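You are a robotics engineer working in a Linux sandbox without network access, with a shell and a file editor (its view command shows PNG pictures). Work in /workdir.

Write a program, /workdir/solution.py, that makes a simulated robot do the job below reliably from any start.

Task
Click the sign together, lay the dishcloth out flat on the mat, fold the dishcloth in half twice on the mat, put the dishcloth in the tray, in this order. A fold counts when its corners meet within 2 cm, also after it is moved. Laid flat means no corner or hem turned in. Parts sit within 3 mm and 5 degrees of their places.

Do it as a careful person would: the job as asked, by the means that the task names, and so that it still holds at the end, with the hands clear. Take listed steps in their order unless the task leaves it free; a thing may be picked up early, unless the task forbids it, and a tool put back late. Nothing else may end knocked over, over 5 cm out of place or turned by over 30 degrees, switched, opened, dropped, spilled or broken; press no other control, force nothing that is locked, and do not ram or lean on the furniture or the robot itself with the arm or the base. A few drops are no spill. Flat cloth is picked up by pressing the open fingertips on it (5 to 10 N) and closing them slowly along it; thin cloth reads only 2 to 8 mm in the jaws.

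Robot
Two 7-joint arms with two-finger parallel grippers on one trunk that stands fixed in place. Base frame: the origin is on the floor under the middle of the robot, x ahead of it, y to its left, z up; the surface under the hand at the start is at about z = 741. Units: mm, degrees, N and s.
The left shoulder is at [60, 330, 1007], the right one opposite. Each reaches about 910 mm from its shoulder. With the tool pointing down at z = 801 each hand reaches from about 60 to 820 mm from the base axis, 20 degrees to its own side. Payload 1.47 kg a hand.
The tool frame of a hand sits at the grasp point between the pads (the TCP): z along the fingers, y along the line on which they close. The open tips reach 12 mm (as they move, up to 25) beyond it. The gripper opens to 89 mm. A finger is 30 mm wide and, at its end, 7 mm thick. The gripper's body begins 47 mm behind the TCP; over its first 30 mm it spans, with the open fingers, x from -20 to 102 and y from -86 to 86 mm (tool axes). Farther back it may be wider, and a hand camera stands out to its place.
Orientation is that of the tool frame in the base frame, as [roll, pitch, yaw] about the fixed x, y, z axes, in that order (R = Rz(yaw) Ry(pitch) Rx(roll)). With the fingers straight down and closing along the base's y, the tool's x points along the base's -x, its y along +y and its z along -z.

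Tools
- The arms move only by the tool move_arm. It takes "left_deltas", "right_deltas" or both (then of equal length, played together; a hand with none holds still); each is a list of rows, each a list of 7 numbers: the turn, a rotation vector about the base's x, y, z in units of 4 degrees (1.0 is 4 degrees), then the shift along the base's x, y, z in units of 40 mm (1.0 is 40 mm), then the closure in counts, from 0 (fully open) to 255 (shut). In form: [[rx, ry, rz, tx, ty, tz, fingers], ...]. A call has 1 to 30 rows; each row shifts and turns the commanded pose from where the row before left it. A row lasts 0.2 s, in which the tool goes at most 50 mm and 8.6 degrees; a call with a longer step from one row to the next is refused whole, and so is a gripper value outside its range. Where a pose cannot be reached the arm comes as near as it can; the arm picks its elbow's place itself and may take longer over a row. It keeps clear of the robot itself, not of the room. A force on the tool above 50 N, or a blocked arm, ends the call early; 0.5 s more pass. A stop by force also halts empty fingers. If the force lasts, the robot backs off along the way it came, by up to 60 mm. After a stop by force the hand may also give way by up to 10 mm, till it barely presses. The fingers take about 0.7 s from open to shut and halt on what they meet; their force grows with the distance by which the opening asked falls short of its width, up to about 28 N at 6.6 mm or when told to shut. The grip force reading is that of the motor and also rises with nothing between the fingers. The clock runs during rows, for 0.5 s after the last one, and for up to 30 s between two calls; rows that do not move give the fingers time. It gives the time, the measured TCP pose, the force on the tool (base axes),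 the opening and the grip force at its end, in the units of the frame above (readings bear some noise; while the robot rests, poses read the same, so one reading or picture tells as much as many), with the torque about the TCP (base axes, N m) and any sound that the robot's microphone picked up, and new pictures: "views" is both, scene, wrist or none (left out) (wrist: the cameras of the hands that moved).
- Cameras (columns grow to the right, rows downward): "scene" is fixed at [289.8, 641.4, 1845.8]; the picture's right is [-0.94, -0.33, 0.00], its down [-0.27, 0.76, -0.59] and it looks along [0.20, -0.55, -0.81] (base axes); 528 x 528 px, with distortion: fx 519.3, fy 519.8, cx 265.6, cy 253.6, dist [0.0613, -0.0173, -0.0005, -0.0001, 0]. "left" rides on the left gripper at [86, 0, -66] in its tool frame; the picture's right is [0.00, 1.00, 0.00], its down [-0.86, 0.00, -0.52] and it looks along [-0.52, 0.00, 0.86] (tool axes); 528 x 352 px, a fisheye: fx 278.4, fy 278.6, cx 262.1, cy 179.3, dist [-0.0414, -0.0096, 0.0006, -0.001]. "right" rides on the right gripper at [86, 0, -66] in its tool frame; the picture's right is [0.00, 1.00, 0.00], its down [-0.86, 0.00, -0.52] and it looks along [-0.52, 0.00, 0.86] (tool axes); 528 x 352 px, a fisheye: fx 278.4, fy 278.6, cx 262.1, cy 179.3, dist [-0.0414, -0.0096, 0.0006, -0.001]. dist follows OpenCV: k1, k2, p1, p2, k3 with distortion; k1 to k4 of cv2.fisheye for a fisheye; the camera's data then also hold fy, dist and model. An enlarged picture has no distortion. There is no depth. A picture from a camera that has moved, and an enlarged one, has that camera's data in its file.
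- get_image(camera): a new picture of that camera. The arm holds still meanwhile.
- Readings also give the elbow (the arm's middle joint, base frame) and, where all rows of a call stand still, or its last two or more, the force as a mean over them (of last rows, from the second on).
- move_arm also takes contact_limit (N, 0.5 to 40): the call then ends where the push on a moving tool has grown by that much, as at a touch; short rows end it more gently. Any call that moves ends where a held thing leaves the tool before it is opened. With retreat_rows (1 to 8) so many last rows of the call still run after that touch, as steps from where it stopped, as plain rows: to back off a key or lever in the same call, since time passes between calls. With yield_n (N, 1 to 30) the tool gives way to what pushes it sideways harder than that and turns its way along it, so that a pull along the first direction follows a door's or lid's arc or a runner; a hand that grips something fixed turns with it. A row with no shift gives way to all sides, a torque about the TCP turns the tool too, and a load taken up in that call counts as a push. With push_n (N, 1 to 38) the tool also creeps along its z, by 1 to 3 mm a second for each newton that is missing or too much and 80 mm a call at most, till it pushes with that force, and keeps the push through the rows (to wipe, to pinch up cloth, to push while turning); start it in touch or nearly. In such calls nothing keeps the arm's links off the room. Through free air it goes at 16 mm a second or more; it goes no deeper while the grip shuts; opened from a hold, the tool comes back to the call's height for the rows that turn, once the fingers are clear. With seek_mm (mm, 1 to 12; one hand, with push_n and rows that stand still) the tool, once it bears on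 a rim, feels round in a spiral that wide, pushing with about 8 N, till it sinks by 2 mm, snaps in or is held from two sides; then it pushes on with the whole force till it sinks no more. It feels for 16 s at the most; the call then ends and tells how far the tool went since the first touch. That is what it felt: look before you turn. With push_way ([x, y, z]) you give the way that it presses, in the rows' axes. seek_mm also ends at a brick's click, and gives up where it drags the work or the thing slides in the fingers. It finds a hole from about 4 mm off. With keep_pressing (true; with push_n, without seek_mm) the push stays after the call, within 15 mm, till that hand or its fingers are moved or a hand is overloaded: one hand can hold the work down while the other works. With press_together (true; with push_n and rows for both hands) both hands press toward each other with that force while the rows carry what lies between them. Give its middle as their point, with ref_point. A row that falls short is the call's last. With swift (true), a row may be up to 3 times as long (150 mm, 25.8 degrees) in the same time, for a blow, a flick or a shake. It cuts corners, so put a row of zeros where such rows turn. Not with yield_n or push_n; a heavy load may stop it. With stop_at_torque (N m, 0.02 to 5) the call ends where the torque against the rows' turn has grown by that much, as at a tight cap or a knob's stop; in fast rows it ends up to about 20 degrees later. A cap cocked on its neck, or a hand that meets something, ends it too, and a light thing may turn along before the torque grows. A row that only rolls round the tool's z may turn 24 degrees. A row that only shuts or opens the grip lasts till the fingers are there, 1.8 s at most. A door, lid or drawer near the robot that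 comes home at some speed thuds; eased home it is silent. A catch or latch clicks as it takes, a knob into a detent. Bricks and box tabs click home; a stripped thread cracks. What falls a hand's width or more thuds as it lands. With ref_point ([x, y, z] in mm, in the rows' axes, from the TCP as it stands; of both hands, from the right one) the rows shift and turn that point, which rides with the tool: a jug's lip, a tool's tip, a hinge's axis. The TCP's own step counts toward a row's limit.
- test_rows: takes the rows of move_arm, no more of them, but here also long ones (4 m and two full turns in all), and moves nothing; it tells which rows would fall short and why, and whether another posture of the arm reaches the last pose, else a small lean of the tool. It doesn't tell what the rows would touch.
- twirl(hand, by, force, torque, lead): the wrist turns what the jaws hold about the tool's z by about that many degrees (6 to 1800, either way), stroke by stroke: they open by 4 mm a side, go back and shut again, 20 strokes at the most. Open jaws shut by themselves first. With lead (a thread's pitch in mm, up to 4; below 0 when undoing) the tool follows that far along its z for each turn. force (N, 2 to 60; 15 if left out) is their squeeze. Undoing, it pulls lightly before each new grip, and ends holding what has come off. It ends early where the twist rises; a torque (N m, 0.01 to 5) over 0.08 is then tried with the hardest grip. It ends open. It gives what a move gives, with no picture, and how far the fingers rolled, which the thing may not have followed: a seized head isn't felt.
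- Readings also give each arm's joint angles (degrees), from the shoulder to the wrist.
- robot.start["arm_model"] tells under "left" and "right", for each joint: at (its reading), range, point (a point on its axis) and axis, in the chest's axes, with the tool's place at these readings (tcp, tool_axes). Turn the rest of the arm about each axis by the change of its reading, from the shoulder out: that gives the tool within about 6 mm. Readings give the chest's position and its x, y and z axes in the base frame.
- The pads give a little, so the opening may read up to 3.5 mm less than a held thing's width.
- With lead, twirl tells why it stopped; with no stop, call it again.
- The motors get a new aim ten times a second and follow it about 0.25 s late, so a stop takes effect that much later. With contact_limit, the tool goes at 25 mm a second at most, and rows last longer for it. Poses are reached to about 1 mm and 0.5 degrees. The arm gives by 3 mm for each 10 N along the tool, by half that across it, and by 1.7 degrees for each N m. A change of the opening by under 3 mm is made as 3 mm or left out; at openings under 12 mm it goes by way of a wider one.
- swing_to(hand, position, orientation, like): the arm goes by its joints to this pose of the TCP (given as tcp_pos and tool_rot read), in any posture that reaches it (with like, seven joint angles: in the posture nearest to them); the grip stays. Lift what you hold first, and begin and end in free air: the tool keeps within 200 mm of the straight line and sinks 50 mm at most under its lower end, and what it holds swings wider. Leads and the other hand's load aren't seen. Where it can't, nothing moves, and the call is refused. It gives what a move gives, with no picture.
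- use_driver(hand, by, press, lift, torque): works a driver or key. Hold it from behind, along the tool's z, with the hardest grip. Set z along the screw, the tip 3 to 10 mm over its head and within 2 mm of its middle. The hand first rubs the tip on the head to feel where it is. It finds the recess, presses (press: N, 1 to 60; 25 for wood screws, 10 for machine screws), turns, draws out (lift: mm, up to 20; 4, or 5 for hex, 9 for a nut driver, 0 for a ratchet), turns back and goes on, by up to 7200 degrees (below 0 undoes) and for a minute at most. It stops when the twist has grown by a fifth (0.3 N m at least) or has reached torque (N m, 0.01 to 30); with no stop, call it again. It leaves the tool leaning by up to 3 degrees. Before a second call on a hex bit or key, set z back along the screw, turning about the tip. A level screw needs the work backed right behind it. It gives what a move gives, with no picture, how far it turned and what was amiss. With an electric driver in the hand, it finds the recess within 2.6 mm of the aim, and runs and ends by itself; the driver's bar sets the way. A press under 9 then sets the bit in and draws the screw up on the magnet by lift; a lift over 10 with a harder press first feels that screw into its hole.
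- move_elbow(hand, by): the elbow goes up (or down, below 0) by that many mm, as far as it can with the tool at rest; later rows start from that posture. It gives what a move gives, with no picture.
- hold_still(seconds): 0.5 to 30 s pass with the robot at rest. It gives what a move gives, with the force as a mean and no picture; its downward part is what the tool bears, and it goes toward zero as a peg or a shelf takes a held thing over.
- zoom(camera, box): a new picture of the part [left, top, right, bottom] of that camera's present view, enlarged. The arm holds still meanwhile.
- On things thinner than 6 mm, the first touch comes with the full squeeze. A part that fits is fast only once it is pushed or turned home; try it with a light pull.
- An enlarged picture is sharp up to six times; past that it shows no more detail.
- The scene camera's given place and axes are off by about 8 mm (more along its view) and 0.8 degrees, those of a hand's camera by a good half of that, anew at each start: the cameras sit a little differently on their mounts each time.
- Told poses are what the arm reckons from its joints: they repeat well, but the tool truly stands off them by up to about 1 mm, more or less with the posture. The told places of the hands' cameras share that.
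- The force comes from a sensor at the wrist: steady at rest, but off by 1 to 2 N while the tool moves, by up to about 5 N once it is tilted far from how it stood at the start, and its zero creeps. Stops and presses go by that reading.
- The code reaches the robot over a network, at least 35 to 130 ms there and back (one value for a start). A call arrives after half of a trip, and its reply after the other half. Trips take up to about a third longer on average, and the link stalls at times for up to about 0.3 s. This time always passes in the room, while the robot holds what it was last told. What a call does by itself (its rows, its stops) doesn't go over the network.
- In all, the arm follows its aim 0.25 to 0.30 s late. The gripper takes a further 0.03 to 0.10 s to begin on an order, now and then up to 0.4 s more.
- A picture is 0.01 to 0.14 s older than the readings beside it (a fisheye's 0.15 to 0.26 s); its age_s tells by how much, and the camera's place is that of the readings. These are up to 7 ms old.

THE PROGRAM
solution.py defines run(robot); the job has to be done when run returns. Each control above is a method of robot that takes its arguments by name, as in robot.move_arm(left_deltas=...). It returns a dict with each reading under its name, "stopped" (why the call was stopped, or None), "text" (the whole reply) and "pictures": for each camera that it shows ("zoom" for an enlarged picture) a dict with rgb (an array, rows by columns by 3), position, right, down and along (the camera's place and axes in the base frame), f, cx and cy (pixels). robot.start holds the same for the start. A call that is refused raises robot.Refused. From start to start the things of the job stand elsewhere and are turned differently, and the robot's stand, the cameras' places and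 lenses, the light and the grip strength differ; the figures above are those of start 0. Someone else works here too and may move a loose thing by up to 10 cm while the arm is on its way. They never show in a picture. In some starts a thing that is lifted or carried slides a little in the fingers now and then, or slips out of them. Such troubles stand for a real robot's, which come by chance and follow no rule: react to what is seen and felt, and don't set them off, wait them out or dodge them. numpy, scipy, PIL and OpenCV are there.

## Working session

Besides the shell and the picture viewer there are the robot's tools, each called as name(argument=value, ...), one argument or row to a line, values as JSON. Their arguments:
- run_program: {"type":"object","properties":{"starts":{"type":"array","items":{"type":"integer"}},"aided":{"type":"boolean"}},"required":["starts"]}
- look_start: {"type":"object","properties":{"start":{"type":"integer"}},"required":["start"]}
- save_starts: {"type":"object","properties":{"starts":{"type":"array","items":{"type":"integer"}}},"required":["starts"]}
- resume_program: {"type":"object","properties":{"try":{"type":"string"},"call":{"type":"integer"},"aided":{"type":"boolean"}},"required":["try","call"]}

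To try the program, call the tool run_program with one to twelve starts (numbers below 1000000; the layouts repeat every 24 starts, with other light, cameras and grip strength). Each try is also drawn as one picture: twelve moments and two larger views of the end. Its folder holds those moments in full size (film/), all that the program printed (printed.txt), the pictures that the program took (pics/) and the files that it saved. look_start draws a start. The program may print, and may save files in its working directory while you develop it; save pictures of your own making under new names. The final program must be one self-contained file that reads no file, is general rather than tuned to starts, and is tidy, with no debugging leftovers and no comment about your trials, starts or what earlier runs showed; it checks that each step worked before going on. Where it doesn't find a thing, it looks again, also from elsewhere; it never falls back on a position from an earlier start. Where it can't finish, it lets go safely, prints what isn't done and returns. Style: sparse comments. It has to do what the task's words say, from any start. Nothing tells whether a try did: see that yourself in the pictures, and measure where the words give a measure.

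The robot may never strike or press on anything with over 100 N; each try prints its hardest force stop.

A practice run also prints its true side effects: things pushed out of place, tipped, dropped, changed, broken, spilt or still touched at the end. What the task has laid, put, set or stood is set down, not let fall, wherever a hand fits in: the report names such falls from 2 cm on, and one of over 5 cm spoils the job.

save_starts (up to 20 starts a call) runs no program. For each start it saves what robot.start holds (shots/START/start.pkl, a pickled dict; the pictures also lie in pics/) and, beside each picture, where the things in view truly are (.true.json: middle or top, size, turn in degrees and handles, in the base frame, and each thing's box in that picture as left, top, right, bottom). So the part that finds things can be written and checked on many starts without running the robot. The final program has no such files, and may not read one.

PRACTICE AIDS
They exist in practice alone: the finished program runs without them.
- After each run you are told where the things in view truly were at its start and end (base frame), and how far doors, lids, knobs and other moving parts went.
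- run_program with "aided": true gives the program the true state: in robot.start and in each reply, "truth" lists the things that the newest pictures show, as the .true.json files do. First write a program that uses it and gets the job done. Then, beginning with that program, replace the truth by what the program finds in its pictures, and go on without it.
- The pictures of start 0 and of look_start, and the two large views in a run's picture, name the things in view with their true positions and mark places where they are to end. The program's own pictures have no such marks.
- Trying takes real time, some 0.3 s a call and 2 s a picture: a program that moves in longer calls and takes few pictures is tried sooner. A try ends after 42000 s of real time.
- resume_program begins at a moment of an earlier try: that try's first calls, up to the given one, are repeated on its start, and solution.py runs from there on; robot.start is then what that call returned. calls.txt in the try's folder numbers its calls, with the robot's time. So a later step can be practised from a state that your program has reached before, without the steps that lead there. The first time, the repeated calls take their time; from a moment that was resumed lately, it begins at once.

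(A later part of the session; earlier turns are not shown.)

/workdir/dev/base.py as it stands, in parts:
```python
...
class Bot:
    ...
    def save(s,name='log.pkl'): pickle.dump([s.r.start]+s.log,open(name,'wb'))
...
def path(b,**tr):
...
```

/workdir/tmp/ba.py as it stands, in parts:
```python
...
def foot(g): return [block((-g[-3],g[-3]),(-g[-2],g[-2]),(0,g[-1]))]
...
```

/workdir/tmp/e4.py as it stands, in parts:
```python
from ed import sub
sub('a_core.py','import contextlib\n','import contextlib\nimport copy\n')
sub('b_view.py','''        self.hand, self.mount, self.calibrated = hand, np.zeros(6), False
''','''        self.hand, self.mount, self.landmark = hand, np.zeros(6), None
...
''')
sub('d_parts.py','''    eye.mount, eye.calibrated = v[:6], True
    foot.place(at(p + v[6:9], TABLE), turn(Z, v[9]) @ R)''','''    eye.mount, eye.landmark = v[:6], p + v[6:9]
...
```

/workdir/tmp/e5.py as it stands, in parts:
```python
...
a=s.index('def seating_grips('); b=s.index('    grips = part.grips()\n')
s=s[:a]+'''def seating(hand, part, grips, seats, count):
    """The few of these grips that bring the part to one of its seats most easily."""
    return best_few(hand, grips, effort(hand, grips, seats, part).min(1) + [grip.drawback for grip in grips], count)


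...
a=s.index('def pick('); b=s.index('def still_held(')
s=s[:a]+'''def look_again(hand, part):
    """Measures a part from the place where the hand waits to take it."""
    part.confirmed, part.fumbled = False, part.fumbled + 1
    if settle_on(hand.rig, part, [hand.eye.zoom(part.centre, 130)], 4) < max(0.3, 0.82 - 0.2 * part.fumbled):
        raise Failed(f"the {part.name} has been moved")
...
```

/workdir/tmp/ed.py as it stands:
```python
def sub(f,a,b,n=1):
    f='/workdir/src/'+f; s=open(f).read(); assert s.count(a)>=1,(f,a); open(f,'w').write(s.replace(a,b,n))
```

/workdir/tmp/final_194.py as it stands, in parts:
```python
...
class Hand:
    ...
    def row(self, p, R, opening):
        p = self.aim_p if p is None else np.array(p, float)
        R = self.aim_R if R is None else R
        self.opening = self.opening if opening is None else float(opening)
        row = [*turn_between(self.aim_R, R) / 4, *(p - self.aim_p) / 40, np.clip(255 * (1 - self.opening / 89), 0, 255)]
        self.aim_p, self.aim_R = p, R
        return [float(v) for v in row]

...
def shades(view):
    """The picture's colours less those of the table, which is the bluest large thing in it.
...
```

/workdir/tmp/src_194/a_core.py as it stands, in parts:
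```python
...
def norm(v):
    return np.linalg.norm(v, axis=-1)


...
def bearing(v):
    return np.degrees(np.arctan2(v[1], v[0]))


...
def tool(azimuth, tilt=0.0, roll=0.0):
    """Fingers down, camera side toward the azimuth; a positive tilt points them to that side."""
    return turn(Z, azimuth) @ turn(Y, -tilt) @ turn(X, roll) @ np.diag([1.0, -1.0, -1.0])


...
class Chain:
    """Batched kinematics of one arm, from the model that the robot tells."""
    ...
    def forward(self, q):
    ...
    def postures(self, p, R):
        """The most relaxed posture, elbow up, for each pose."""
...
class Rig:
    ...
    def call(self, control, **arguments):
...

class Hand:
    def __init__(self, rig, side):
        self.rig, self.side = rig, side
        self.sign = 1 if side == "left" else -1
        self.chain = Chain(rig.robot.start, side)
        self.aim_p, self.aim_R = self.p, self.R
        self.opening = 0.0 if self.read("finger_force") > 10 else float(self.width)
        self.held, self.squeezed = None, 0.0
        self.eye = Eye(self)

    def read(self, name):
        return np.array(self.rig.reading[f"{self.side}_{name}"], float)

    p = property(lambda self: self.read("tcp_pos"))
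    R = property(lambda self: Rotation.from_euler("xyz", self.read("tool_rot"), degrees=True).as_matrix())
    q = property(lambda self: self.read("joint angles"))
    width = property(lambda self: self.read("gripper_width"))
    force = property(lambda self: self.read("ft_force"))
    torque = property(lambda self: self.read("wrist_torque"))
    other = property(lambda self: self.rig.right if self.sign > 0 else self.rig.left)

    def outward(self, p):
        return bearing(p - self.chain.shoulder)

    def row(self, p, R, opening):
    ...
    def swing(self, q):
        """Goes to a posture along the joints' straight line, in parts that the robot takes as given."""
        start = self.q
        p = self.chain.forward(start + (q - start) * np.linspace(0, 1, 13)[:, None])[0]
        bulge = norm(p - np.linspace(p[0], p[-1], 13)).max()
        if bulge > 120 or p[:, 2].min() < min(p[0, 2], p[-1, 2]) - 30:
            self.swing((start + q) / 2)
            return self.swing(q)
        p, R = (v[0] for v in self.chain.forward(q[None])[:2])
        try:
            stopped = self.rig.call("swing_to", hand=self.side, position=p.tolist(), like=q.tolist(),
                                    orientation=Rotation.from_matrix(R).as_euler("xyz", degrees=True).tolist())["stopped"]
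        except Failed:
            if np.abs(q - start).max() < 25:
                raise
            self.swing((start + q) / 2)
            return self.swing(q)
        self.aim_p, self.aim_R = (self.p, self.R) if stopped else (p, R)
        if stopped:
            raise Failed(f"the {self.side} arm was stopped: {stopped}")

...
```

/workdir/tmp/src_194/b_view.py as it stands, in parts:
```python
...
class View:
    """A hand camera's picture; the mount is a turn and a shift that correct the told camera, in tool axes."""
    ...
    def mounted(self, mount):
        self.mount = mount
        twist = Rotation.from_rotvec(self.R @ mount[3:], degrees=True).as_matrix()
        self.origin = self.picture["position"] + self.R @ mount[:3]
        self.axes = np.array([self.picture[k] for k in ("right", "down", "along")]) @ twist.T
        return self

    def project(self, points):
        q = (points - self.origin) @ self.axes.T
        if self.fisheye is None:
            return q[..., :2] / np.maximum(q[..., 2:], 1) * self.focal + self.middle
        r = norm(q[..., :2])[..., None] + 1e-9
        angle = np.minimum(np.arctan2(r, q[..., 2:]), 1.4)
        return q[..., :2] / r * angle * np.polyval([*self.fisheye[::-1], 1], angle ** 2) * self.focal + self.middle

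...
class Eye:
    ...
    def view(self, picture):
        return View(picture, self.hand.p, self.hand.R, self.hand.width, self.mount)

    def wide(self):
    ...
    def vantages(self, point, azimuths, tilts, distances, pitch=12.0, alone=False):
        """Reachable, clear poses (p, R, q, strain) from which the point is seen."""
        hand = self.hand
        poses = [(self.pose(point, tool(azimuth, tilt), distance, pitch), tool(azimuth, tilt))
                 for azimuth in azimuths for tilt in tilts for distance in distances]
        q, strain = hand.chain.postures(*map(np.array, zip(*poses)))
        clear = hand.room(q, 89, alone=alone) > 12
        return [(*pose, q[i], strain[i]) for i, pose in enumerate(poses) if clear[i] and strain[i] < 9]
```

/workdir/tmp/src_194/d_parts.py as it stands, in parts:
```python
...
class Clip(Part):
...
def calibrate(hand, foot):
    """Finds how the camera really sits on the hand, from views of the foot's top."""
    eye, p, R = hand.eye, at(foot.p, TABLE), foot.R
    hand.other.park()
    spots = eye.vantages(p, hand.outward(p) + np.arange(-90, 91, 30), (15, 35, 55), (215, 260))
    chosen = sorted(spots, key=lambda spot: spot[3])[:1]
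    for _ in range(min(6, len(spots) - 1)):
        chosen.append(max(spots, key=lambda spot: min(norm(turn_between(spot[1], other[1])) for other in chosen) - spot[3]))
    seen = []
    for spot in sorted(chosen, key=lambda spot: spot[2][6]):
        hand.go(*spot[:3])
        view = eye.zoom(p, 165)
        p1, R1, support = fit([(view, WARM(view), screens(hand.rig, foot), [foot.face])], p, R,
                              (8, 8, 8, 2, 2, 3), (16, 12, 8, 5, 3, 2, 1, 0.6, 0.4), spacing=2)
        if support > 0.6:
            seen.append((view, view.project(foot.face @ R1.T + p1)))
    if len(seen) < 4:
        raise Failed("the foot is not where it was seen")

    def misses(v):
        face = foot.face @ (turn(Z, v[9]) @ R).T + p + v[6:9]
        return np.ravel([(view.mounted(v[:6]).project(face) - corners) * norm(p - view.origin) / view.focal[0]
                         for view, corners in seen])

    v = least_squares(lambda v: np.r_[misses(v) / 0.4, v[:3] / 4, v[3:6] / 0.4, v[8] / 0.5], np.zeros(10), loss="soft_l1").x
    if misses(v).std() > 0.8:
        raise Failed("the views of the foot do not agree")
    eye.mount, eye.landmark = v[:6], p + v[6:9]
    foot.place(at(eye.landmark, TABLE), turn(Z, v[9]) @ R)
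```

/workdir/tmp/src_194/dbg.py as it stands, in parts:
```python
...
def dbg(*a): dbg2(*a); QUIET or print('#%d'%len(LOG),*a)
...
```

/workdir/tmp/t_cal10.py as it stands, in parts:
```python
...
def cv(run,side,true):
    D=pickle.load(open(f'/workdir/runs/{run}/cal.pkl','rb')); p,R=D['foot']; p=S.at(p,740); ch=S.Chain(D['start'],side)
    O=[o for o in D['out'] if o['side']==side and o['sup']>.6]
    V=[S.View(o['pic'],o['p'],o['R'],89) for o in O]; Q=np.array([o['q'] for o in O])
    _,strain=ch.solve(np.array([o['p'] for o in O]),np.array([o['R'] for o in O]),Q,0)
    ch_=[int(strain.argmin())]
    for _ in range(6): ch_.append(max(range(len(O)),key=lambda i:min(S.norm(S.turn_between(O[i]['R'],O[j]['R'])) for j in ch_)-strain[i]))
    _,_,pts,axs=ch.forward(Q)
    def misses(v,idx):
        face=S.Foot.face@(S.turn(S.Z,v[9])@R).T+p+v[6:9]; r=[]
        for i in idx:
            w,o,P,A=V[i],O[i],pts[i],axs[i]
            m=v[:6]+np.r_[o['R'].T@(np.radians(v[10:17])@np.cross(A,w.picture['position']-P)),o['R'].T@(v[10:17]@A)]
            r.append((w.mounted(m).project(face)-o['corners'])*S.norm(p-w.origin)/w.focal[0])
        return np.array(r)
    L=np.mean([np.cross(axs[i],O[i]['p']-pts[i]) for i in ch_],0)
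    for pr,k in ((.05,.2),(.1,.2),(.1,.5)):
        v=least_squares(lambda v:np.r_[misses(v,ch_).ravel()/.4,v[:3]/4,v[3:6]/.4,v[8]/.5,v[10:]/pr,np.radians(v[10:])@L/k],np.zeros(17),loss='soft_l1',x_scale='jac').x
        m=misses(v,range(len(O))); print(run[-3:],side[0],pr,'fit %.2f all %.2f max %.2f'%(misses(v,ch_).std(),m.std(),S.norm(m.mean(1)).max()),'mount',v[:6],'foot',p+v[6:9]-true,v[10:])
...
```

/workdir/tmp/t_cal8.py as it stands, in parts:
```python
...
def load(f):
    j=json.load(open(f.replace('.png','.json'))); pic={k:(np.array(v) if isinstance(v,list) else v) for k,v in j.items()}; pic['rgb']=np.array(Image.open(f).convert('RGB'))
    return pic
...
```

```bash
cd /workdir/tmp; python3 - <<'P'
s=open('t_cal10.py').read()
s=s.replace("L=np.mean([np.cross(axs[i],O[i]['p']-pts[i]) for i in ch_],0)","t_,_,p_,a_=ch.forward(ch.postures(p-S.X*100,S.tool(S.bearing(p-ch.shoulder)))[0]); L=np.cross(a_[0],t_[0]-p_[0])").replace("((.05,.2),(.1,.2),(.1,.5))","((.1,.2),)")
open('t_cal10.py','w').write(s)
P
python3 t_cal10.py
```

```text
271 l 0.1 fit 0.12 all 0.21 max 0.63 mount [-3.33 -0.57 -6.55 -0.08 -0.12  0.1 ] foot [-0.71 -2.24 -0.49] [-0.11 -0.01  0.05  0.01  0.36  0.   -0.01]
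271 r 0.1 fit 0.12 all 0.20 max 0.52 mount [-0.36 -1.77 -1.43 -0.21 -0.15 -0.23] foot [0.7  0.13 0.41] [ 0.02  0.01 -0.03 -0.01  0.03  0.01 -0.02]
274 l 0.1 fit 0.17 all 0.25 max 0.72 mount [ 3.39 -2.85 -3.47  0.03 -0.16 -0.03] foot [ 0.28  0.13 -0.36] [ 0.01 -0.02  0.    0.03 -0.05 -0.03  0.01]
274 r 0.1 fit 0.17 all 0.26 max 0.69 mount [-1.69 -2.27  3.83 -0.26  0.39  0.1 ] foot [-0.46  0.25  0.35] [ 0.1   0.   -0.2   0.04  0.28 -0.14  0.  ]
290 l 0.1 fit 0.18 all 0.25 max 0.58 mount [1.06 3.96 1.01 0.56 0.46 0.91] foot [ 0.38 -0.88  0.96] [ 0.07  0.02 -0.12 -0.04  0.19  0.08 -0.03]
290 r 0.1 fit 0.15 all 0.26 max 0.81 mount [-1.53  1.08  3.6   0.04  0.1  -0.63] foot [ 0.29 -0.22  0.05] [ 0.02  0.01 -0.02 -0.   -0.07 -0.1  -0.02]
```

```bash
cd /workdir/tmp; cat > p196.py <<'P'
from ed import sub
sub('a_core.py','''        self.chain = Chain(rig.robot.start, side)
''','''        self.chain, self.offsets = Chain(rig.robot.start, side), np.zeros(7)
''')
sub('a_core.py','''class Hand:
''','''class Hand:
    """An arm with its gripper; its poses allow for the offsets by which the joints' zeros are wrong."""

''')
sub('a_core.py','''    p = property(lambda self: self.read("tcp_pos"))
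    R = property(lambda self: Rotation.from_euler("xyz", self.read("tool_rot"), degrees=True).as_matrix())
    q = property(lambda self: self.read("joint angles"))
''','''    def leverage(self, point):
        """The shifts of a point on the hand, and the turns, that a degree more in each joint makes."""
        points, axes = (v[0] for v in self.chain.forward(self.q[None])[2:])
        return np.array([np.radians(np.cross(axes, point - points)), axes])

    @property
    def p(self):
        told = self.read("tcp_pos")
        return told + self.offsets @ self.leverage(told)[0]

    @property
    def R(self):
        told = Rotation.from_euler("xyz", self.read("tool_rot"), degrees=True)
        return (Rotation.from_rotvec(self.offsets @ self.leverage(0)[1], degrees=True) * told).as_matrix()

    q = property(lambda self: self.read("joint angles") + self.offsets)
''')
sub('a_core.py','''        p, R = (v[0] for v in self.chain.forward(q[None])[:2])
        try:
            stopped = self.rig.call("swing_to", hand=self.side, position=p.tolist(), like=q.tolist(),
                                    orientation=Rotation.from_matrix(R).as_euler("xyz", degrees=True).tolist())["stopped"]
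''','''        (p, told_p), (R, told_R) = self.chain.forward(np.array([q, q - self.offsets]))[:2]
        try:
            stopped = self.rig.call("swing_to", hand=self.side, position=told_p.tolist(), like=q.tolist(),
                                    orientation=Rotation.from_matrix(told_R).as_euler("xyz", degrees=True).tolist())["stopped"]
''')
sub('b_view.py','''        return View(picture, self.hand.p, self.hand.R, self.hand.width, self.mount)
''','''        hand = self.hand
        drift = hand.offsets @ hand.leverage(picture["position"]) @ hand.R
        return View(picture, hand.p, hand.R, hand.width, self.mount + drift.ravel())
''')
sub('d_parts.py','''    """Finds how the camera really sits on the hand, from views of the foot's top."""''','''    """Finds how the camera really sits on the hand and where the joints' zeros are, from views of the foot's top."""''')
sub('d_parts.py','''            seen.append((view, view.project(foot.face @ R1.T + p1)))''','''            seen.append((view, hand.leverage(view.origin) @ hand.R, view.project(foot.face @ R1.T + p1)))''')
sub('d_parts.py','''        return np.ravel([(view.mounted(v[:6]).project(face) - corners) * norm(p - view.origin) / view.focal[0]
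                         for view, corners in seen])

    v = least_squares(lambda v: np.r_[misses(v) / 0.4, v[:3] / 4, v[3:6] / 0.4, v[8] / 0.5], np.zeros(10), loss="soft_l1").x
''','''        return np.ravel([(view.mounted(v[:6] + np.ravel(v[10:] @ leverage)).project(face) - corners)
                         * norm(p - view.origin) / view.focal[0] for view, leverage, corners in seen])

    v = least_squares(lambda v: np.r_[misses(v) / 0.4, v[:3] / 4, v[3:6] / 0.4, v[8] / 0.5, v[10:] / 0.04],
                      np.zeros(17), loss="soft_l1", x_scale="jac").x
    dbg('CAL', hand.side, '%.2f' % misses(v).std(), v)  #dbg
''')
sub('d_parts.py','''    eye.mount, eye.landmark = v[:6], p + v[6:9]
''','''    eye.mount, eye.landmark, hand.offsets = v[:6], p + v[6:9], v[10:]
    hand.aim_p, hand.aim_R = hand.p, hand.R
''')
P
python3 p196.py; cd ..; grep -n "mounts" src/dbg.py | cut -c1-600; grep -n "left the tool\|slipped" runs/194_start273/calls.txt | head; python3 - <<'P'
import glob,json
fs=sorted(glob.glob('/workdir/runs/194_start273/pics/*.json'))
for f in fs[40:]:
    j=json.load(open(f)); print(f.split('/')[-1][:-5],[round(x) for x in j['position']],end=' | ')
P
```

```text
113:    pickle.dump(dict(tray=(rig.tray.centre,rig.tray.R,rig.tray.half*2),mat=rig.mat,low=rig.low,high=rig.high,fixtures={k:[(b.centre,b.R,b.half*2) for b in v] for k,v in rig.fixtures.items()},parts=[(q.name,q.pose) for q in rig.parts],mounts=[h.eye.mount for h in rig.hands]),open(name,'wb'))
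121:    for h,m in zip(rig.hands,st['mounts']): h.eye.mount,h.eye.landmark=m,at(rig.parts[0].p,TABLE)
184_zoom [481, -42, 970] | 192_zoom [779, -296, 877] | 204_right [733, -360, 1025] | 207_right [736, -363, 1025] | 211_right [736, -356, 1026] | 215_left [430, 401, 1129] | 218_left [640, 421, 1129] | 222_left [640, 141, 1130] | 227_right [641, -61, 1130] | 230_right [641, -351, 1130] | 233_right [441, -130, 1130] | 239_left [692, -70, 1020] | 240_zoom [692, -70, 1020] | 245_left [508, 46, 946] | 246_zoom [508, 46, 946] | 253_right [557, -198, 947] | 254_zoom [557, -198, 947] | 257_right [544, -105, 987] | 258_zoom [544, -105, 987] | 265_left [731, -37, 1038] | 266_zoom [731, -37, 1038] | 271_left [618, -155, 966] | 272_zoom [618, -155, 966] | 279_right [634, 51, 967] | 280_zoom [634, 51, 967] | 285_right [810, -50, 1040] | 286_zoom [810, -50, 1040] | 293_left [748, -142, 1133] | 294_zoom [748, -142, 1133] | 297_left [639, -67, 1061] | 298_zoom [639, -67, 1061] | 303_right [734, -341, 1063] | 304_zoom [734, -341, 1063] | 309_right [612, -209, 1063] | 310_zoom [612, -209, 1063] | 315_left [357, 282, 1132] | 320_right [358, 121, 1132] | 336_left [370, 461, 1129] | 339_left [580, 480, 1130] | 342_left [580, 200, 1129] | 348_right [580, -2, 1130] | 351_right [581, -292, 1130] | 354_right [380, -71, 1130] | 360_left [687, -72, 1009] | 361_zoom [687, -72, 1009] | 366_left [502, 45, 937] | 367_zoom [502, 45, 937] | 373_right [551, -200, 937] | 374_zoom [551, -200, 937] | 378_right [538, -108, 977] | 379_zoom [537, -108, 977] | 384_left [371, 340, 1129] | 387_left [580, 360, 1130] | 390_left [580, 81, 1130] | 395_right [581, -120, 1130] | 398_right [581, -409, 1130] | 401_right [381, -190, 1130] | 404_right [274, -271, 989] | 405_zoom [274, -271, 989] | 409_right [282, -335, 999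] | 414_right [220, -448, 964] | 417_right [287, -255, 999] | 420_right [289, -261, 999] | 424_right [285, -256, 999] | 428_right [285, -290, 999] | 432_right [285, -297, 999] | 436_right [283, -292, 999] | 440_right [289, -71, 999] | 443_right [286, -66, 999] | 446_right [285, -68, 999] | 453_left [689, -73, 1021] | 454_zoom [689, -73, 1021] | 459_left [504, 44, 948] | 460_zoom [504, 44, 948] | 466_right [553, -200, 949] | 467_zoom [553, -200, 949] | 470_right [539, -108, 990] | 471_zoom [539, -108, 990] | 478_left [728, -149, 1022] | 479_zoom [728, -149, 1022] | 482_left [620, -72, 951] | 483_zoom [620, -72, 951] | 490_right [712, -349, 950] | 491_zoom [712, -349, 950] | 497_right [591, -217, 951] | 498_zoom [591, -217, 951] | 
```

View /workdir/runs/194_start273/film.png

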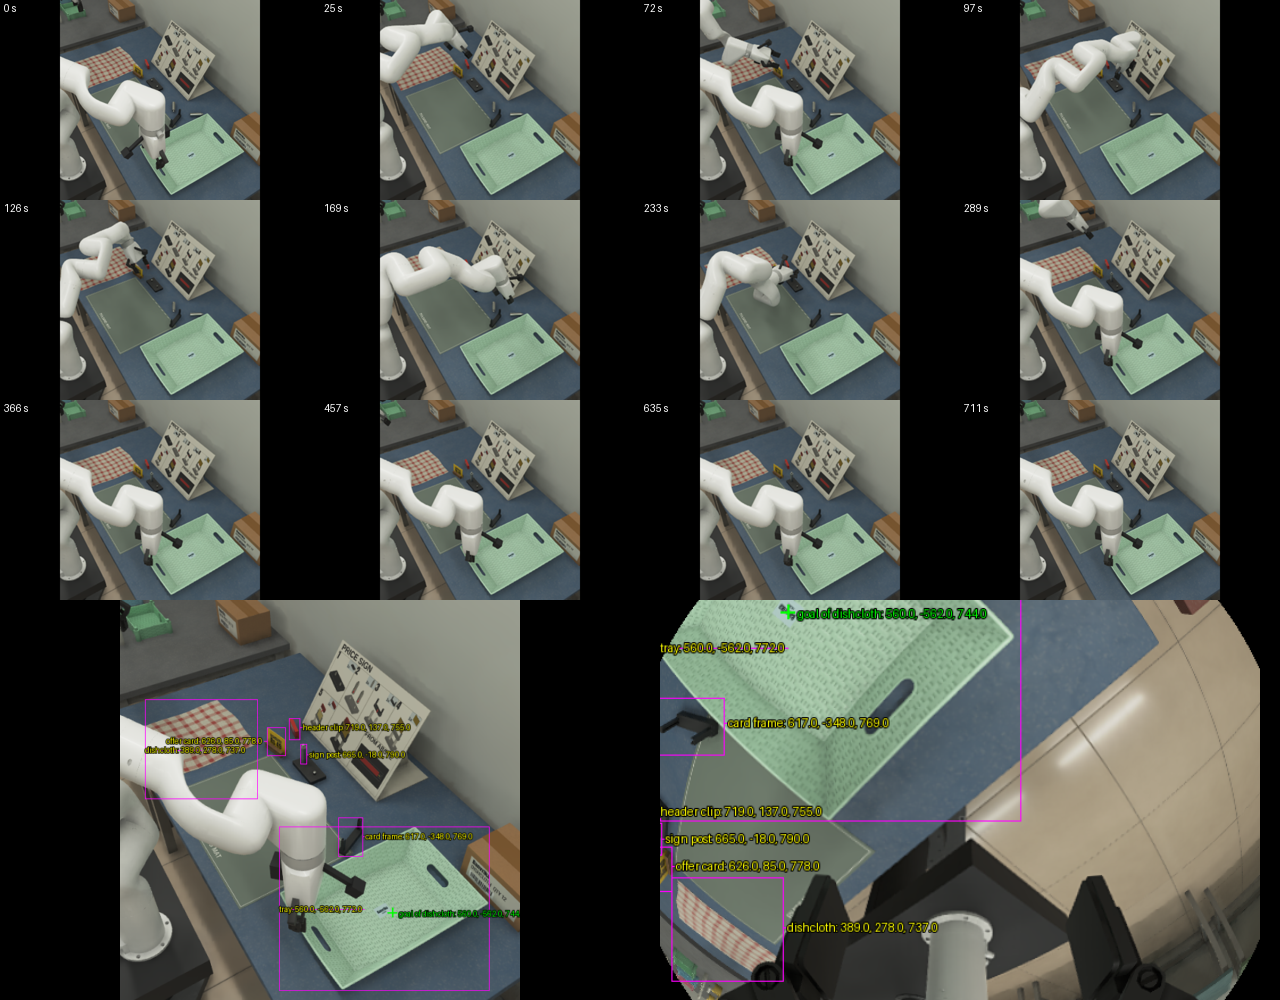

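```bash
cd /workdir; rm -f tmp/a.png; python3 - <<'P'
import sys; sys.path.insert(0,'tmp')
import importlib.util,json,numpy as np,cv2
from PIL import Image
spec=importlib.util.spec_from_file_location('S','/workdir/tmp/final_194.py'); S=importlib.util.module_from_spec(spec); spec.loader.exec_module(S)
ims=[]
for n in ('204_right','222_left','227_right','230_right','233_right','348_right','351_right','303_right'):
    f='runs/194_start273/pics/'+n
    pic={k:(np.array(v) if isinstance(v,list) else v) for k,v in json.load(open(f+'.json')).items()}; pic['rgb']=np.array(Image.open(f+'.png').convert('RGB'))
    v=S.View(pic,S.Z,np.eye(3),89); u=v.project(np.array([673,-438,749.]))
    ims.append(cv2.resize(cv2.getRectSubPix(pic['rgb'],(110,110),tuple(u.tolist())),(330,330),interpolation=cv2.INTER_CUBIC))
Image.fromarray(np.vstack([np.hstack(ims[:4]),np.hstack(ims[4:])])).save('tmp/a.png')
P
cat src/f_plan.py
```

```text
# ---------------------------------------------------------------- choosing grips

HOVER = 50.0


def compose(pose, local):
    return pose[0] + pose[1] @ local[0], pose[1] @ local[1]


def opening_for(width):
    return float(np.clip(width + 15, 28, 89))


def effort(hand, grips, poses, part=None):
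    """How hard each grip is in each pose, infinite if impossible: as the part is taken, or as the given part is held."""
    cost, free = np.full((len(grips), len(poses)), np.inf), []
    for (i, grip), (j, pose) in itertools.product(enumerate(grips), enumerate(poses)):
        p, R = compose(pose, grip.hold if part else grip.take)
        if norm(p - 240 * R[:, 2] - hand.chain.shoulder) > 760 or R[2, 2] > -0.1:
            continue
        back = HOVER * (Z if part else grip.back)
        balls = hand.shape(p + np.outer((0, 0.4, 1), back), np.tile(R, (3, 1, 1)), opening_for(grip.width))
        above = balls[0, :, 2] - balls[0, :, 3] - TABLE
        gap = hand.rig.clearance(balls, [part], floor=False).min()
        if gap > 2 and above.min() > -1 and above[balls[0, :, 3] > 8].min() > 5:
            free.append((i, j, p, R, back, max(0, 6 - gap) / 2))
    if free:
        i, j, p, R, back, tight = map(np.array, zip(*free))
        q, strain = hand.chain.postures(p, R)
        strain = np.maximum(strain, hand.chain.solve(p + back, R, q, relax=0)[1])
        clear = hand.rig.clearance(hand.chain.links(q), [part]) > 10
        cost[i, j] = np.where((strain < 25) & clear, strain + tight, np.inf)
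    return cost


def best_few(hand, grips, cost, count):
    order = np.argsort(cost)[:min(count, np.isfinite(cost).sum())]
    return hand, [grips[i] for i in order], np.array(cost)[order]


def cheapest(ways, poses, part):
    """For each pose, the (cost, hand, grip) that brings the part there best."""
    best = [(np.inf, None, None)] * len(poses)
    for hand, grips, cost in ways:
        total = effort(hand, grips, poses, part) + cost[:, None]
        for j in range(len(poses) if grips else 0):
            if total[:, j].min() < best[j][0]:
                best[j] = total[:, j].min(), hand, grips[total[:, j].argmin()]
    return best


def seating(hand, part, grips, seats, count):
    """The few of these grips that bring the part to one of its seats most easily."""
    return best_few(hand, grips, effort(hand, grips, seats, part).min(1) + [grip.drawback for grip in grips], count)


def plan(rig, part, seats, spot):
    """Hand, grip, pose and whether that is a seat or only a step toward one on the spot; None if no hand can take the part."""
    grips, rests = part.grips(), part.rests(spot)
    costs = [effort(hand, grips, [part.pose])[:, 0] + [grip.drawback for grip in grips] for hand in rig.hands]

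    def takes(suitable, count):
        return [best_few(hand, grips, np.where(suitable, cost, np.inf), count) for hand, cost in zip(rig.hands, costs)]

    plans = [(*way, pose, True) for way, pose in zip(cheapest(takes([grip.firm for grip in grips], 20), seats, part), seats)]
    if min(way[0] for way in plans) > 9 and rests:
        finals = [grip for grip in type(part)(*rests[0]).grips() if grip.firm and grip.drawback < 2]
        onward = [seating(hand, part, finals, seats, 4) for hand in rig.hands]
        rise = np.array([rests[0][1][2] @ grip.hold[1] for grip in grips])
        first = cheapest(takes((rise[:, 0] > -0.7) & (rise[:, 2] < -0.45), 8), rests, part)
        for (cost, hand, grip), then, pose in zip(first, cheapest(onward, rests, part), rests):
            plans.append((0.6 * (cost + then[0]) + 5, hand, grip, pose, False))
    if min(way[0] for way in plans) > 25 and rests:
        shifts = part.shifts(spot)
        plans += [(25 + cost, hand, grip, pose, False) for (cost, hand, grip), pose in zip(cheapest(takes(True, 8), shifts, part), shifts)]
    best = min(plans, key=lambda way: way[0])
    return best[1:] if best[0] < 60 else None


def carrying(card, pinched, goal):
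    """The track on which a tool, given in the card's frame, lifts the flat card and brings it to the goal."""
    R, spin = card.R, turn_between(card.R, goal[1])
    high, end = card.centre + Z * 60, Card(*goal).centre
    way = [(card.centre + Z * z, R) for z in (0, 3, 8, 16, 28, 44, 60)]
    way += [(high + (end - high) * t, Rotation.from_rotvec(spin * t, degrees=True).as_matrix() @ R)
            for t in ease(int(6 + max(norm(spin) / 3, norm(end - high) / 10)))]
    return [compose((centre - R[:, 2] * card.height / 2, R), pinched) for centre, R in way]


def plan_hand_over(rig, card, seats, spot):
    """Stances of the giving and the taking hand, the place where they meet, the new grip and its seat; None if there are none."""
    (p, R), top, goals, pinches, offers = card.pose, bearing(card.R[:, 2]), [], [], []
    for shift, spin in itertools.product((0 * Y, 90 * Y, -90 * Y), range(-180, 180, 30)):
        held_out = turn(heading(top + spin - 90), 20) @ turn(Z, spin) @ R
        goals.append((spot + shift + Z * 85 - held_out[:, 2] * card.height / 2, held_out))
    for spin, tilt in ((0, 14), (0, 25), (180, -14), (180, -25), (0, -12), (180, 12)):
        axes = tool(top + spin, tilt)
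        pinches.append((R.T @ (card.centre - p - axes[:, 2] * tip(84) + axes[:, 0] * 15 * np.sign(tilt)), R.T @ axes))
    finals = [grip for grip in Card(0 * Z, np.eye(3)).grips() if np.allclose(grip.take[1], grip.hold[1])]
    for hand in rig.hands:
        for (cost, _, grip), goal in zip(cheapest([seating(hand, card, finals, seats, 12)], goals, card), goals):
            offers += [(cost + norm(turn_between(R, goal[1])) / 40 + norm(goal[0] - p) / 150, hand, grip, goal)] if grip else []
    for _, taker, grip, goal in sorted(offers, key=lambda offer: offer[0])[:25]:
        takes = stances(taker, [[compose(goal, grip.hold)]], 28, 0, 1, [card])
        gives = stances(taker.other, [carrying(card, pinched, goal) for pinched in pinches], 89, np.array([0, 0, 0, 0, 3, 3]), 9, [card], 1)
        with contextlib.suppress(Failed):
            pair = best_pair([give._replace(bodies=give.bodies[-1:]) for give in gives], takes, 25)
            return *pair, goal, grip, seats[effort(taker, [grip], seats, card)[0].argmin()]
    return None


def pressing_poses(hand, part):
    """Places, orientations and drawbacks with which the nearly shut fingertips can come to bear on the part; a post lies between them."""
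    post, body, poses = type(part) is Post, part.pieces()[0], []
    length, spots = bearing(part.R[:, 2 if post else 0]), block((0, 22, -22), (0, 17, -17) if type(part) is Card else (0,), (0,))
    for spin, tilt, roll in itertools.product(range(0, 360, 180 if post else 30), (0, 25, -25, 45, -45, 60), (0, 20, -20, 35, -35, 50, -50)):
        R = tool(length + spin, tilt, roll)
        tips = block((-15, 15), (0,) if post else (-12, 12), (tip(10),)) @ R.T
        touch = np.average(tips, 0, np.exp(-tips[:, 2] / 2)) + post * turn(Z, length + spin) @ (0, 7 * sin(roll), 4 * abs(sin(roll)))
        awkward = abs(tilt) / 10 + abs(roll) / 6 + 6 * (abs(tilt) > 30 and type(part) is Card)
        poses += [(at(body.mean(0), body[:, 2].max()) + turn(Z, length) @ spot - touch, R, norm(spot) / 10 + awkward)
                  for spot in spots if R[2, 2] < -0.42]
    p, R, cost = map(np.array, zip(*poses))
    for back in (0, 20, 40, 60):
        balls = hand.shape(p + lead(R) * back, R, 10)
        free = (hand.rig.clearance(balls, [part], floor=False) > 1) & ((balls[..., 2] - balls[..., 3])[:, balls[0, :, 3] > 8].min(1) > TABLE + 5)
        p, R, cost = p[free], R[free], cost[free]
        if not len(p):
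            return p, R, cost
    few = cost.argsort()[np.unique(np.linspace(0, len(p) - 1, 250).astype(int))]
    few = few[hand.chain.postures(p[few], R[few])[1] < 15]
    return p[few], R[few], cost[few]


def way_out(rig, part, spot):
    """The stance in which the fingertips draw the part to where it lies freer."""
    shifts = np.array([heading(yaw) * length for yaw in range(0, 360, 10) for length in (45, 85, 125)])
    steps = np.linspace(0, shifts, 13).swapaxes(0, 1)
    gaps = rig.clearance(part.balls() + np.pad(steps, ((0, 0), (0, 0), (0, 1)))[:, :, None], [part], floor=False)
    ends = part.centre + shifts
    merit = np.minimum(gaps[:, -1], 70) - norm(ends - spot) / 4 - sum(np.maximum(0, 60 - norm(ends - place)) for place in rig.dragged)
    possible = (gaps.min(1) > np.minimum(gaps[:, 0], 6) - 1.5) & ((ends[:, :2] > rig.low + 60) & (ends[:, :2] < rig.high - 60)).all(1)
    starts = {hand: pressing_poses(hand, part) for hand in rig.hands}
    for margin, i in itertools.product((7, 1), sorted(np.flatnonzero(possible), key=lambda i: -merit[i])[:40]):
        choices = []
        for hand, (places, tools, cost) in starts.items():
            fit = (np.abs(tools[:, 2, 1]) < 0.4) | (np.abs(tools[:, :, 1] @ unit(shifts[i])) < 0.2) | (type(part) is not Post)
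            for step in steps[i, ::-3]:
                balls = hand.shape(places[fit] + step, tools[fit], 10)
                balls[..., 3] += (margin - 1) * (balls[..., 3] > 8)
                fit[fit] = rig.clearance(balls, [part], floor=False) > 1
            few = np.flatnonzero(fit)[:25]
            tracks = [[(p + step, R) for step in steps[i]] for p, R in zip(places[few], tools[few])]
            choices += stances(hand, tracks, 10, cost[few], 7, [part], 1) if tracks else []
        if choices:
            rig.dragged += [part.centre, ends[i]]
            return easiest(choices)
    raise Failed(f"no hand can get at the {part.name}")
```

View /workdir/tmp/a.png

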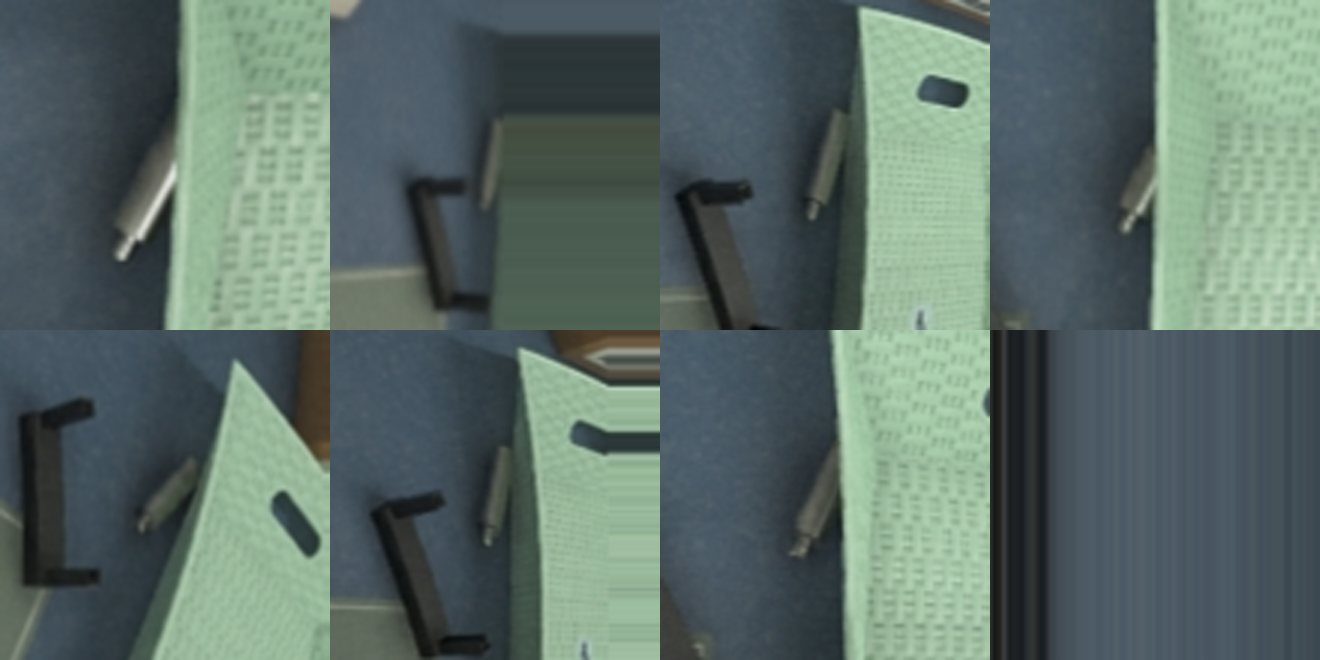

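```bash
cd /workdir; python3 - <<'P'
import sys; sys.path.insert(0,'tmp')
import importlib.util,json,numpy as np,cv2
from PIL import Image
np.set_printoptions(precision=2,suppress=True,linewidth=200)
spec=importlib.util.spec_from_file_location('S','/workdir/tmp/final_194.py'); S=importlib.util.module_from_spec(spec); spec.loader.exec_module(S)
for n in ('204_right','227_right','230_right','233_right','348_right','351_right'):
    f='runs/194_start273/pics/'+n
    pic={k:(np.array(v) if isinstance(v,list) else v) for k,v in json.load(open(f+'.json')).items()}; pic['rgb']=np.array(Image.open(f+'.png').convert('RGB'))
    v=S.View(pic,S.Z,np.eye(3),89); u=v.project(np.array([673,-438,749.])).round().astype(int)
    c=S.shades(v); row=c[u[1]+(8 if n in('204_right','230_right','351_right') else 0),u[0]-12:u[0]+5]
    print(n); print(row.T)
P
grep -n "" runs/194_start273/calls.txt | sed -n 168,195p | tr '\n' ';'; ls dev; cat dev/e79.py | head -20
```

```text
204_right
[[ 0.06  0.08  0.1   0.12  0.14  0.14  0.15  0.15  0.15  0.15  0.15  0.16  0.16  0.14  0.1   0.05  0.03]
 [-0.07 -0.1  -0.13 -0.15 -0.18 -0.19 -0.2  -0.19 -0.19 -0.17 -0.16 -0.14 -0.14 -0.16 -0.19 -0.24 -0.24]
 [-0.39 -0.28 -0.19 -0.12 -0.04  0.05  0.13  0.21  0.29  0.41  0.6   0.79  0.83  0.68  0.45  0.4   0.57]]
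227_right
[[ 0.01  0.01  0.01  0.   -0.01 -0.01 -0.01 -0.01  0.01  0.05  0.1   0.12  0.12  0.11  0.09  0.06  0.03]
 [-0.01 -0.02 -0.02 -0.03 -0.03 -0.04 -0.03 -0.02 -0.04 -0.09 -0.14 -0.18 -0.21 -0.23 -0.25 -0.26 -0.27]
 [-0.27 -0.32 -0.38 -0.46 -0.53 -0.6  -0.66 -0.69 -0.64 -0.48 -0.24 -0.03  0.06  0.05  0.02 -0.03 -0.21]]
230_right
[[ 0.06  0.09  0.11  0.13  0.13  0.12  0.12  0.11  0.11  0.11  0.11  0.1   0.07  0.04  0.02  0.01 -0.01]
 [-0.04 -0.07 -0.11 -0.16 -0.2  -0.22 -0.23 -0.24 -0.24 -0.22 -0.21 -0.22 -0.24 -0.25 -0.26 -0.27 -0.29]
 [-0.45 -0.43 -0.34 -0.21 -0.12 -0.07 -0.04 -0.    0.08  0.25  0.45  0.55  0.57  0.62  0.7   0.75  0.75]]
233_right
[[-0.01  0.    0.01  0.02  0.01  0.    0.01  0.04  0.08  0.1   0.11  0.11  0.1   0.09  0.08  0.07  0.06]
 [-0.02 -0.02 -0.03 -0.03 -0.03 -0.04 -0.05 -0.08 -0.12 -0.15 -0.18 -0.21 -0.23 -0.25 -0.27 -0.28 -0.28]
 [-0.34 -0.39 -0.44 -0.48 -0.52 -0.54 -0.54 -0.46 -0.31 -0.16 -0.06  0.    0.02  0.01 -0.04 -0.08 -0.14]]
348_right
[[-0.    0.    0.01  0.01  0.01  0.01  0.   -0.01 -0.01  0.03  0.08  0.11  0.11  0.1   0.07  0.05  0.02]
 [-0.03 -0.03 -0.02 -0.02 -0.02 -0.03 -0.03 -0.03 -0.05 -0.09 -0.13 -0.18 -0.21 -0.24 -0.27 -0.27 -0.26]
 [-0.15 -0.19 -0.25 -0.32 -0.39 -0.46 -0.55 -0.63 -0.65 -0.53 -0.32 -0.09  0.05  0.06  0.01 -0.07 -0.23]]
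351_right
[[ 0.03  0.02  0.04  0.08  0.12  0.14  0.16  0.16  0.16  0.16  0.16  0.14  0.13  0.1   0.07  0.03 -0.02]
 [-0.02 -0.03 -0.06 -0.11 -0.15 -0.18 -0.2  -0.21 -0.21 -0.21 -0.22 -0.21 -0.21 -0.21 -0.21 -0.2  -0.2 ]
 [-0.49 -0.5  -0.45 -0.31 -0.14 -0.01  0.07  0.09  0.05 -0.02 -0.08 -0.1  -0.15 -0.33 -0.55 -0.7  -0.75]]
168:168 258.9 s swing_to;169:169 260.1 s move_arm;170:170 261.4 s move_arm;171:171 263.5 s swing_to;172:172 264.8 s hold_still;173:173 264.9 s get_image;174:174 267.7 s swing_to;175:175 269.0 s hold_still;176:176 269.1 s get_image;177:177 273.6 s swing_to;178:178 274.9 s hold_still;179:179 275.0 s get_image;180:180 277.9 s swing_to;181:181 279.5 s swing_to;182:182 280.8 s hold_still;183:183 280.9 s get_image;184:184 283.4 s swing_to;185:185 284.8 s hold_still;186:186 284.8 s get_image;187:187 287.5 s swing_to;188:188 288.9 s hold_still;189:189 288.9 s get_image;190:190 291.5 s swing_to;191:191 293.3 s swing_to;192:192 294.8 s swing_to;193:193 296.2 s hold_still;194:194 296.2 s get_image;195:195 298.0 s swing_to;base.py
cfgs.txt
e1.py
e10.py
e11.py
e12.py
e13.py
e14.py
e15.py
e16.py
e17.py
e18.py
e19.py
e2.py
e20.py
e21.py
e22.py
e23.py
e24.py
e25.py
e26.py
e27.py
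e28.py
e29.py
e3.py
e30.py
e31.py
e32.py
e33.py
e34.py
e35.py
e36.py
e37.py
e38.py
e39.py
e4.py
e40.py
e41.py
e42.py
e43.py
e44.py
e45.py
e46.py
e47.py
e48.py
e5.py
e50.py
e51.py
e52.py
e53.py
e54.py
e55.py
e56.py
e57.py
e58.py
e59.py
e6.py
e60.py
e61.py
e62.py
e63.py
e64.py
e65.py
e66.py
e67.py
e68.py
e69.py
e7.py
e70.py
e71.py
e72.py
e73.py
e74.py
e75.py
e76.py
e77.py
e78.py
e79.py
e8.py
e80.py
e9.py
lock
old_dbg_A.py
old_fold_127.py
old_fold_A.py
old_fold_B.py
old_fold_B2.py
patch1.py
def run(robot):
    global QUIET
    QUIET=False; c=nextcfg()
    rig=restore(robot,'/workdir/runs/187_start259/state.pkl'); hands=rig.hands
    for h in hands: h.opening=0
    a,b=rig.left.p,rig.right.p; middle=at((a+b)/2,MAT); along=unit(at(a-b,0)); place=rig.mat[0]+(30,50,0); yaw=88; way=heading(yaw+90); goal=place+way*70; twist=yaw-bearing(along)
    lay=polyline(c['lay']+[(-3,11),(-2,10)],16); back,hang=c['lay'][0]; top=goal+way*back
    def show(tag):
        C=corners_true(rig,True); m=at((rig.left.p+rig.right.p)/2,MAT); print(tag,fmt([(m-goal)@way,rig.left.p[2]-MAT-tip(0)]),fmt((C-m)@np.array([way,along,Z]).T))
    def go(cs): together(hands,[[(q+turn(Z,twist*t)@(p-middle),turn(Z,twist*t)@R,None) for q,t in cs] for p,R in starts])
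    starts=[(at(h.p,MAT+tip(50)),tool(bearing(h.R[:,0]))) for h in hands]
    print([fmt(turn_between(h.R,s[1])) for h,s in zip(hands,starts)],tip(50),tip(0))
    A=[(middle+Z*hang*t,0) for t in ramp(12)]; B=[(middle+(top-middle)*t+Z*hang,t) for t in (*ease(14),1,1,1)]; L=[(goal+way*d+Z*z,1) for d,z in (*lay,(0,7))]
    go(A); show('up')
    base=[h.aim_p for h in hands]
    def rel(tag,ds,**o):
        together(hands,[[(p+along*h.sign*s/2+Z*z+way*x,None,None) for s,x,z in ds] for h,p in zip(hands,base)],**o); show(tag); print('   ',[(float(h.width),fmt(h.force*10)) for h in hands])
    for k in c['do']:
        if k[0]=='s': rel(k,[(float(k[1:])*t,0,0) for t in ramp(3)])
        if k[0]=='z': rel(k,[(0,0,z*float(k[1:])) for z in (1,0,1,0,1,0)])
```

```bash
cd /workdir; cat tmp/lib.py; echo ------; cat tmp/t_hunt1.py | head -50; echo -----; cat tmp/t_way.py | head -40; ls runs/*/hunt*.pkl 2>/dev/null | wc -l; ls -d runs/* | sed 's/_start.*//' | uniq | tr '\n' ' '
```

```text
import glob,pickle
exec(''.join(open(f).read() for f in sorted(glob.glob('/workdir/src/[a-z]_*.py')))+open('/workdir/src/dbg.py').read())
class Fake:
    def __init__(s,n): s.start=pickle.load(open(f'/workdir/shots/{n}/start.pkl','rb'))
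def survey(n):
    d=glob.glob(f'/workdir/runs/04[45]_start{n+24}/out.pkl')[0]; o=pickle.load(open(d,'rb'))
    T={}
    for t in o.pop('truth'): T.setdefault(t['name'],[]).append(t)
    return {k:View(*v) for k,v in o.items()},T
def save(name,ims,cols,W=1600):
    ims=[np.clip(i,0,255).astype(np.uint8) for i in ims]; ims=[cv2.cvtColor(i,cv2.COLOR_GRAY2RGB) if i.ndim==2 else i for i in ims]
    h=max(i.shape[0] for i in ims); w=max(i.shape[1] for i in ims); out=np.zeros((h*((len(ims)+cols-1)//cols),w*cols,3),np.uint8)
    for k,i in enumerate(ims): out[h*(k//cols):,w*(k%cols):][:i.shape[0],:i.shape[1]]=i
    if out.shape[1]>W: out=cv2.resize(out,(W,out.shape[0]*W//out.shape[1]),interpolation=cv2.INTER_AREA)
    cv2.imwrite('/workdir/tmp/'+name,out[...,::-1])
def closeups(n):
    o=pickle.load(open(f'/workdir/runs/046_start{n}/out.pkl','rb')); return {k:View(*v) for k,v in o.items()}
def overlay(v,pieces,hidden=None,g=.6,sp=1.5):
    im=(255*(v.rgb/255)**g).astype(np.uint8).copy()
    pts,nr=outline(v,pieces,hidden or [],sp)
    for u in v.project(pts): cv2.circle(im,tuple((u*8).round().astype(int).tolist()),9,(255,255,0),-1,shift=3)
    return im
def dark(v): return -np.log(cv2.GaussianBlur(v.rgb[...,2],(0,0),.8)+12)
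import json
def picview(f,mount,width=89):
    j=json.load(open(f[:-3]+'json')); pic={k:(np.array(v) if not isinstance(v,str) else v) for k,v in j.items()}; pic['rgb']=cv2.imread(f)[...,::-1]
    A=np.array([j[k] for k in ('right','down','along')]); R=A.T@np.array([[0,1,0],[-cos(31.1),0,-sin(31.1)],[-sin(31.1),0,cos(31.1)]])
    return View(pic,pic['position']-R@[86,0,-66],R,width,np.array(mount))
def unpack(t):
    pic=dict(t[0]); pic['rgb']=cv2.imdecode(pic['rgb'],1); return View(pic,*t[1:])
KINDS={'foot':Foot,'post':Post,'frame':Frame,'card':Card,'clip':Clip}
def dataset(pat='runs/06[01]_start*/data.pkl'):
    for f in sorted(glob.glob(pat)):
        o=pickle.load(open(f,'rb')); rig=Rig(Fake(0)); st=o['state']; rig.mat,rig.low,rig.high=st['mat'],st['low'],st['high']
        rig.fixtures={k:[Box(*b) for b in v] for k,v in st['fixtures'].items()}
        rig.parts=[KINDS[n](*pose) for n,pose in st['parts'] if n!='post']+[true_part(t) for t in o['truth'].get('sign post',[])]
        yield int(f.split('start')[1].split('/')[0]),rig,o
------
exec(open('/workdir/tmp/t_odd.py').read().split("if __name__")[0])
ims=[]
for n,ks in ((76,(227,232)),(78,(359,365)),(79,(367,373)),(80,(364,370))):
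    for v in pics(n,ks):
        c=shades(v); im=255*(v.rgb/255)**.7*.75
        im[matches(c,'steel')]=(255,0,255) if n==76 else im[matches(c,'steel')]
        if n!=76: im[matches(c,'grey')]=(0,200,255); im[matches(c,'black')]=(0,255,0)
        ims.append(im)
save('a.png',ims,3)
-----
exec(open('/workdir/tmp/lib.py').read())
import time
for n,rig,o in dataset():
    fake_sign(rig); rig.parts=[]
    hand=rig.right; outward=-Y; p=rig.mat[0]+(25,-40,14); bite=74; t0=time.time()
    with hollow_tray(rig) as tray:
        tracks, drawbacks = zip(*ways_into(tray, p - outward * (bite / 2 + 7) + Z * 30, outward, 215 - bite))
        S=stances(hand, [[(p, track[0][1]), *track] for track in tracks], 34, np.array(drawbacks), 24)
    steps=max(max(norm(a[0]-b[0]) for a,b in zip(t,t[1:])) for t in tracks); rot=max(max(norm(turn_between(a[1],b[1])) for a,b in zip(t,t[1:])) for t in tracks)
    print(n%24,fmt(tray.centre[:2]),[(round(float(s.cost),1),round(float(s.track[-1][1][0,2]),1)) for s in S][:4],round(steps),round(rot,1),round(time.time()-t0,1))
with hollow_tray(rig) as tray:
    for t in tracks:
        b=hand.shape(np.array([x[0] for x in t]),np.array([x[1] for x in t]),34); g=rig.clearance(b,floor=False); print(g.argmin(),len(t),g.min().round(1),(b[...,2]-b[...,3]).min().round(1)-744)
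228
runs/003 runs/004 runs/005 runs/006 runs/007 runs/008 runs/009 runs/010 runs/011 runs/012 runs/013 runs/014 runs/015 runs/016 runs/017 runs/018 runs/019 runs/020 runs/021 runs/022 runs/023 runs/024 runs/025 runs/026 runs/027 runs/028 runs/029 runs/030 runs/031 runs/032 runs/033 runs/034 runs/035 runs/036 runs/037 runs/038 runs/039 runs/040 runs/041 runs/042 runs/043 runs/044 runs/045 runs/046 runs/047 runs/048 runs/049 runs/050 runs/051 runs/052 runs/053 runs/054 runs/055 runs/056 runs/057 runs/058 runs/059 runs/060 runs/061 runs/062 runs/063 runs/064 runs/065 runs/066 runs/067 runs/068 runs/069 runs/070 runs/071 runs/072 runs/073 runs/074 runs/075 runs/076 runs/077 runs/078 runs/079 runs/080 runs/081 runs/082 runs/083 runs/084 runs/085 runs/086 runs/087 runs/088 runs/089 runs/090 runs/091 runs/092 runs/093 runs/094 runs/095 runs/096 runs/097 runs/098 runs/099 runs/100 runs/101 runs/102 runs/103 runs/104 runs/105 runs/106 runs/107 runs/108 runs/109 runs/110 runs/111 runs/112 runs/113 runs/114 runs/115 runs/116 runs/117 runs/118 runs/119 runs/120 runs/121 runs/122 runs/123 runs/124 runs/125 runs/126 runs/127 runs/128 runs/129 runs/130 runs/131 runs/132 runs/133 runs/134 runs/135 runs/136 runs/137 runs/138 runs/139 runs/140 runs/141 runs/142 runs/143 runs/144 runs/145 runs/146 runs/147 runs/148 runs/149 runs/150 runs/151 runs/152 runs/153 runs/154 runs/155 runs/156 runs/157 runs/158 runs/159 runs/160 runs/161 runs/162 runs/163 runs/164 runs/165 runs/166 runs/167 runs/168 runs/169 runs/170 runs/171 runs/172 runs/173 runs/174 runs/175 runs/176 runs/177 runs/178 runs/179 runs/180 runs/181 runs/182 runs/183 runs/184 runs/185 runs/186 runs/187 runs/188 runs/189 runs/190 runs/191 runs/192 runs/193 runs/194 runs/195 
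```

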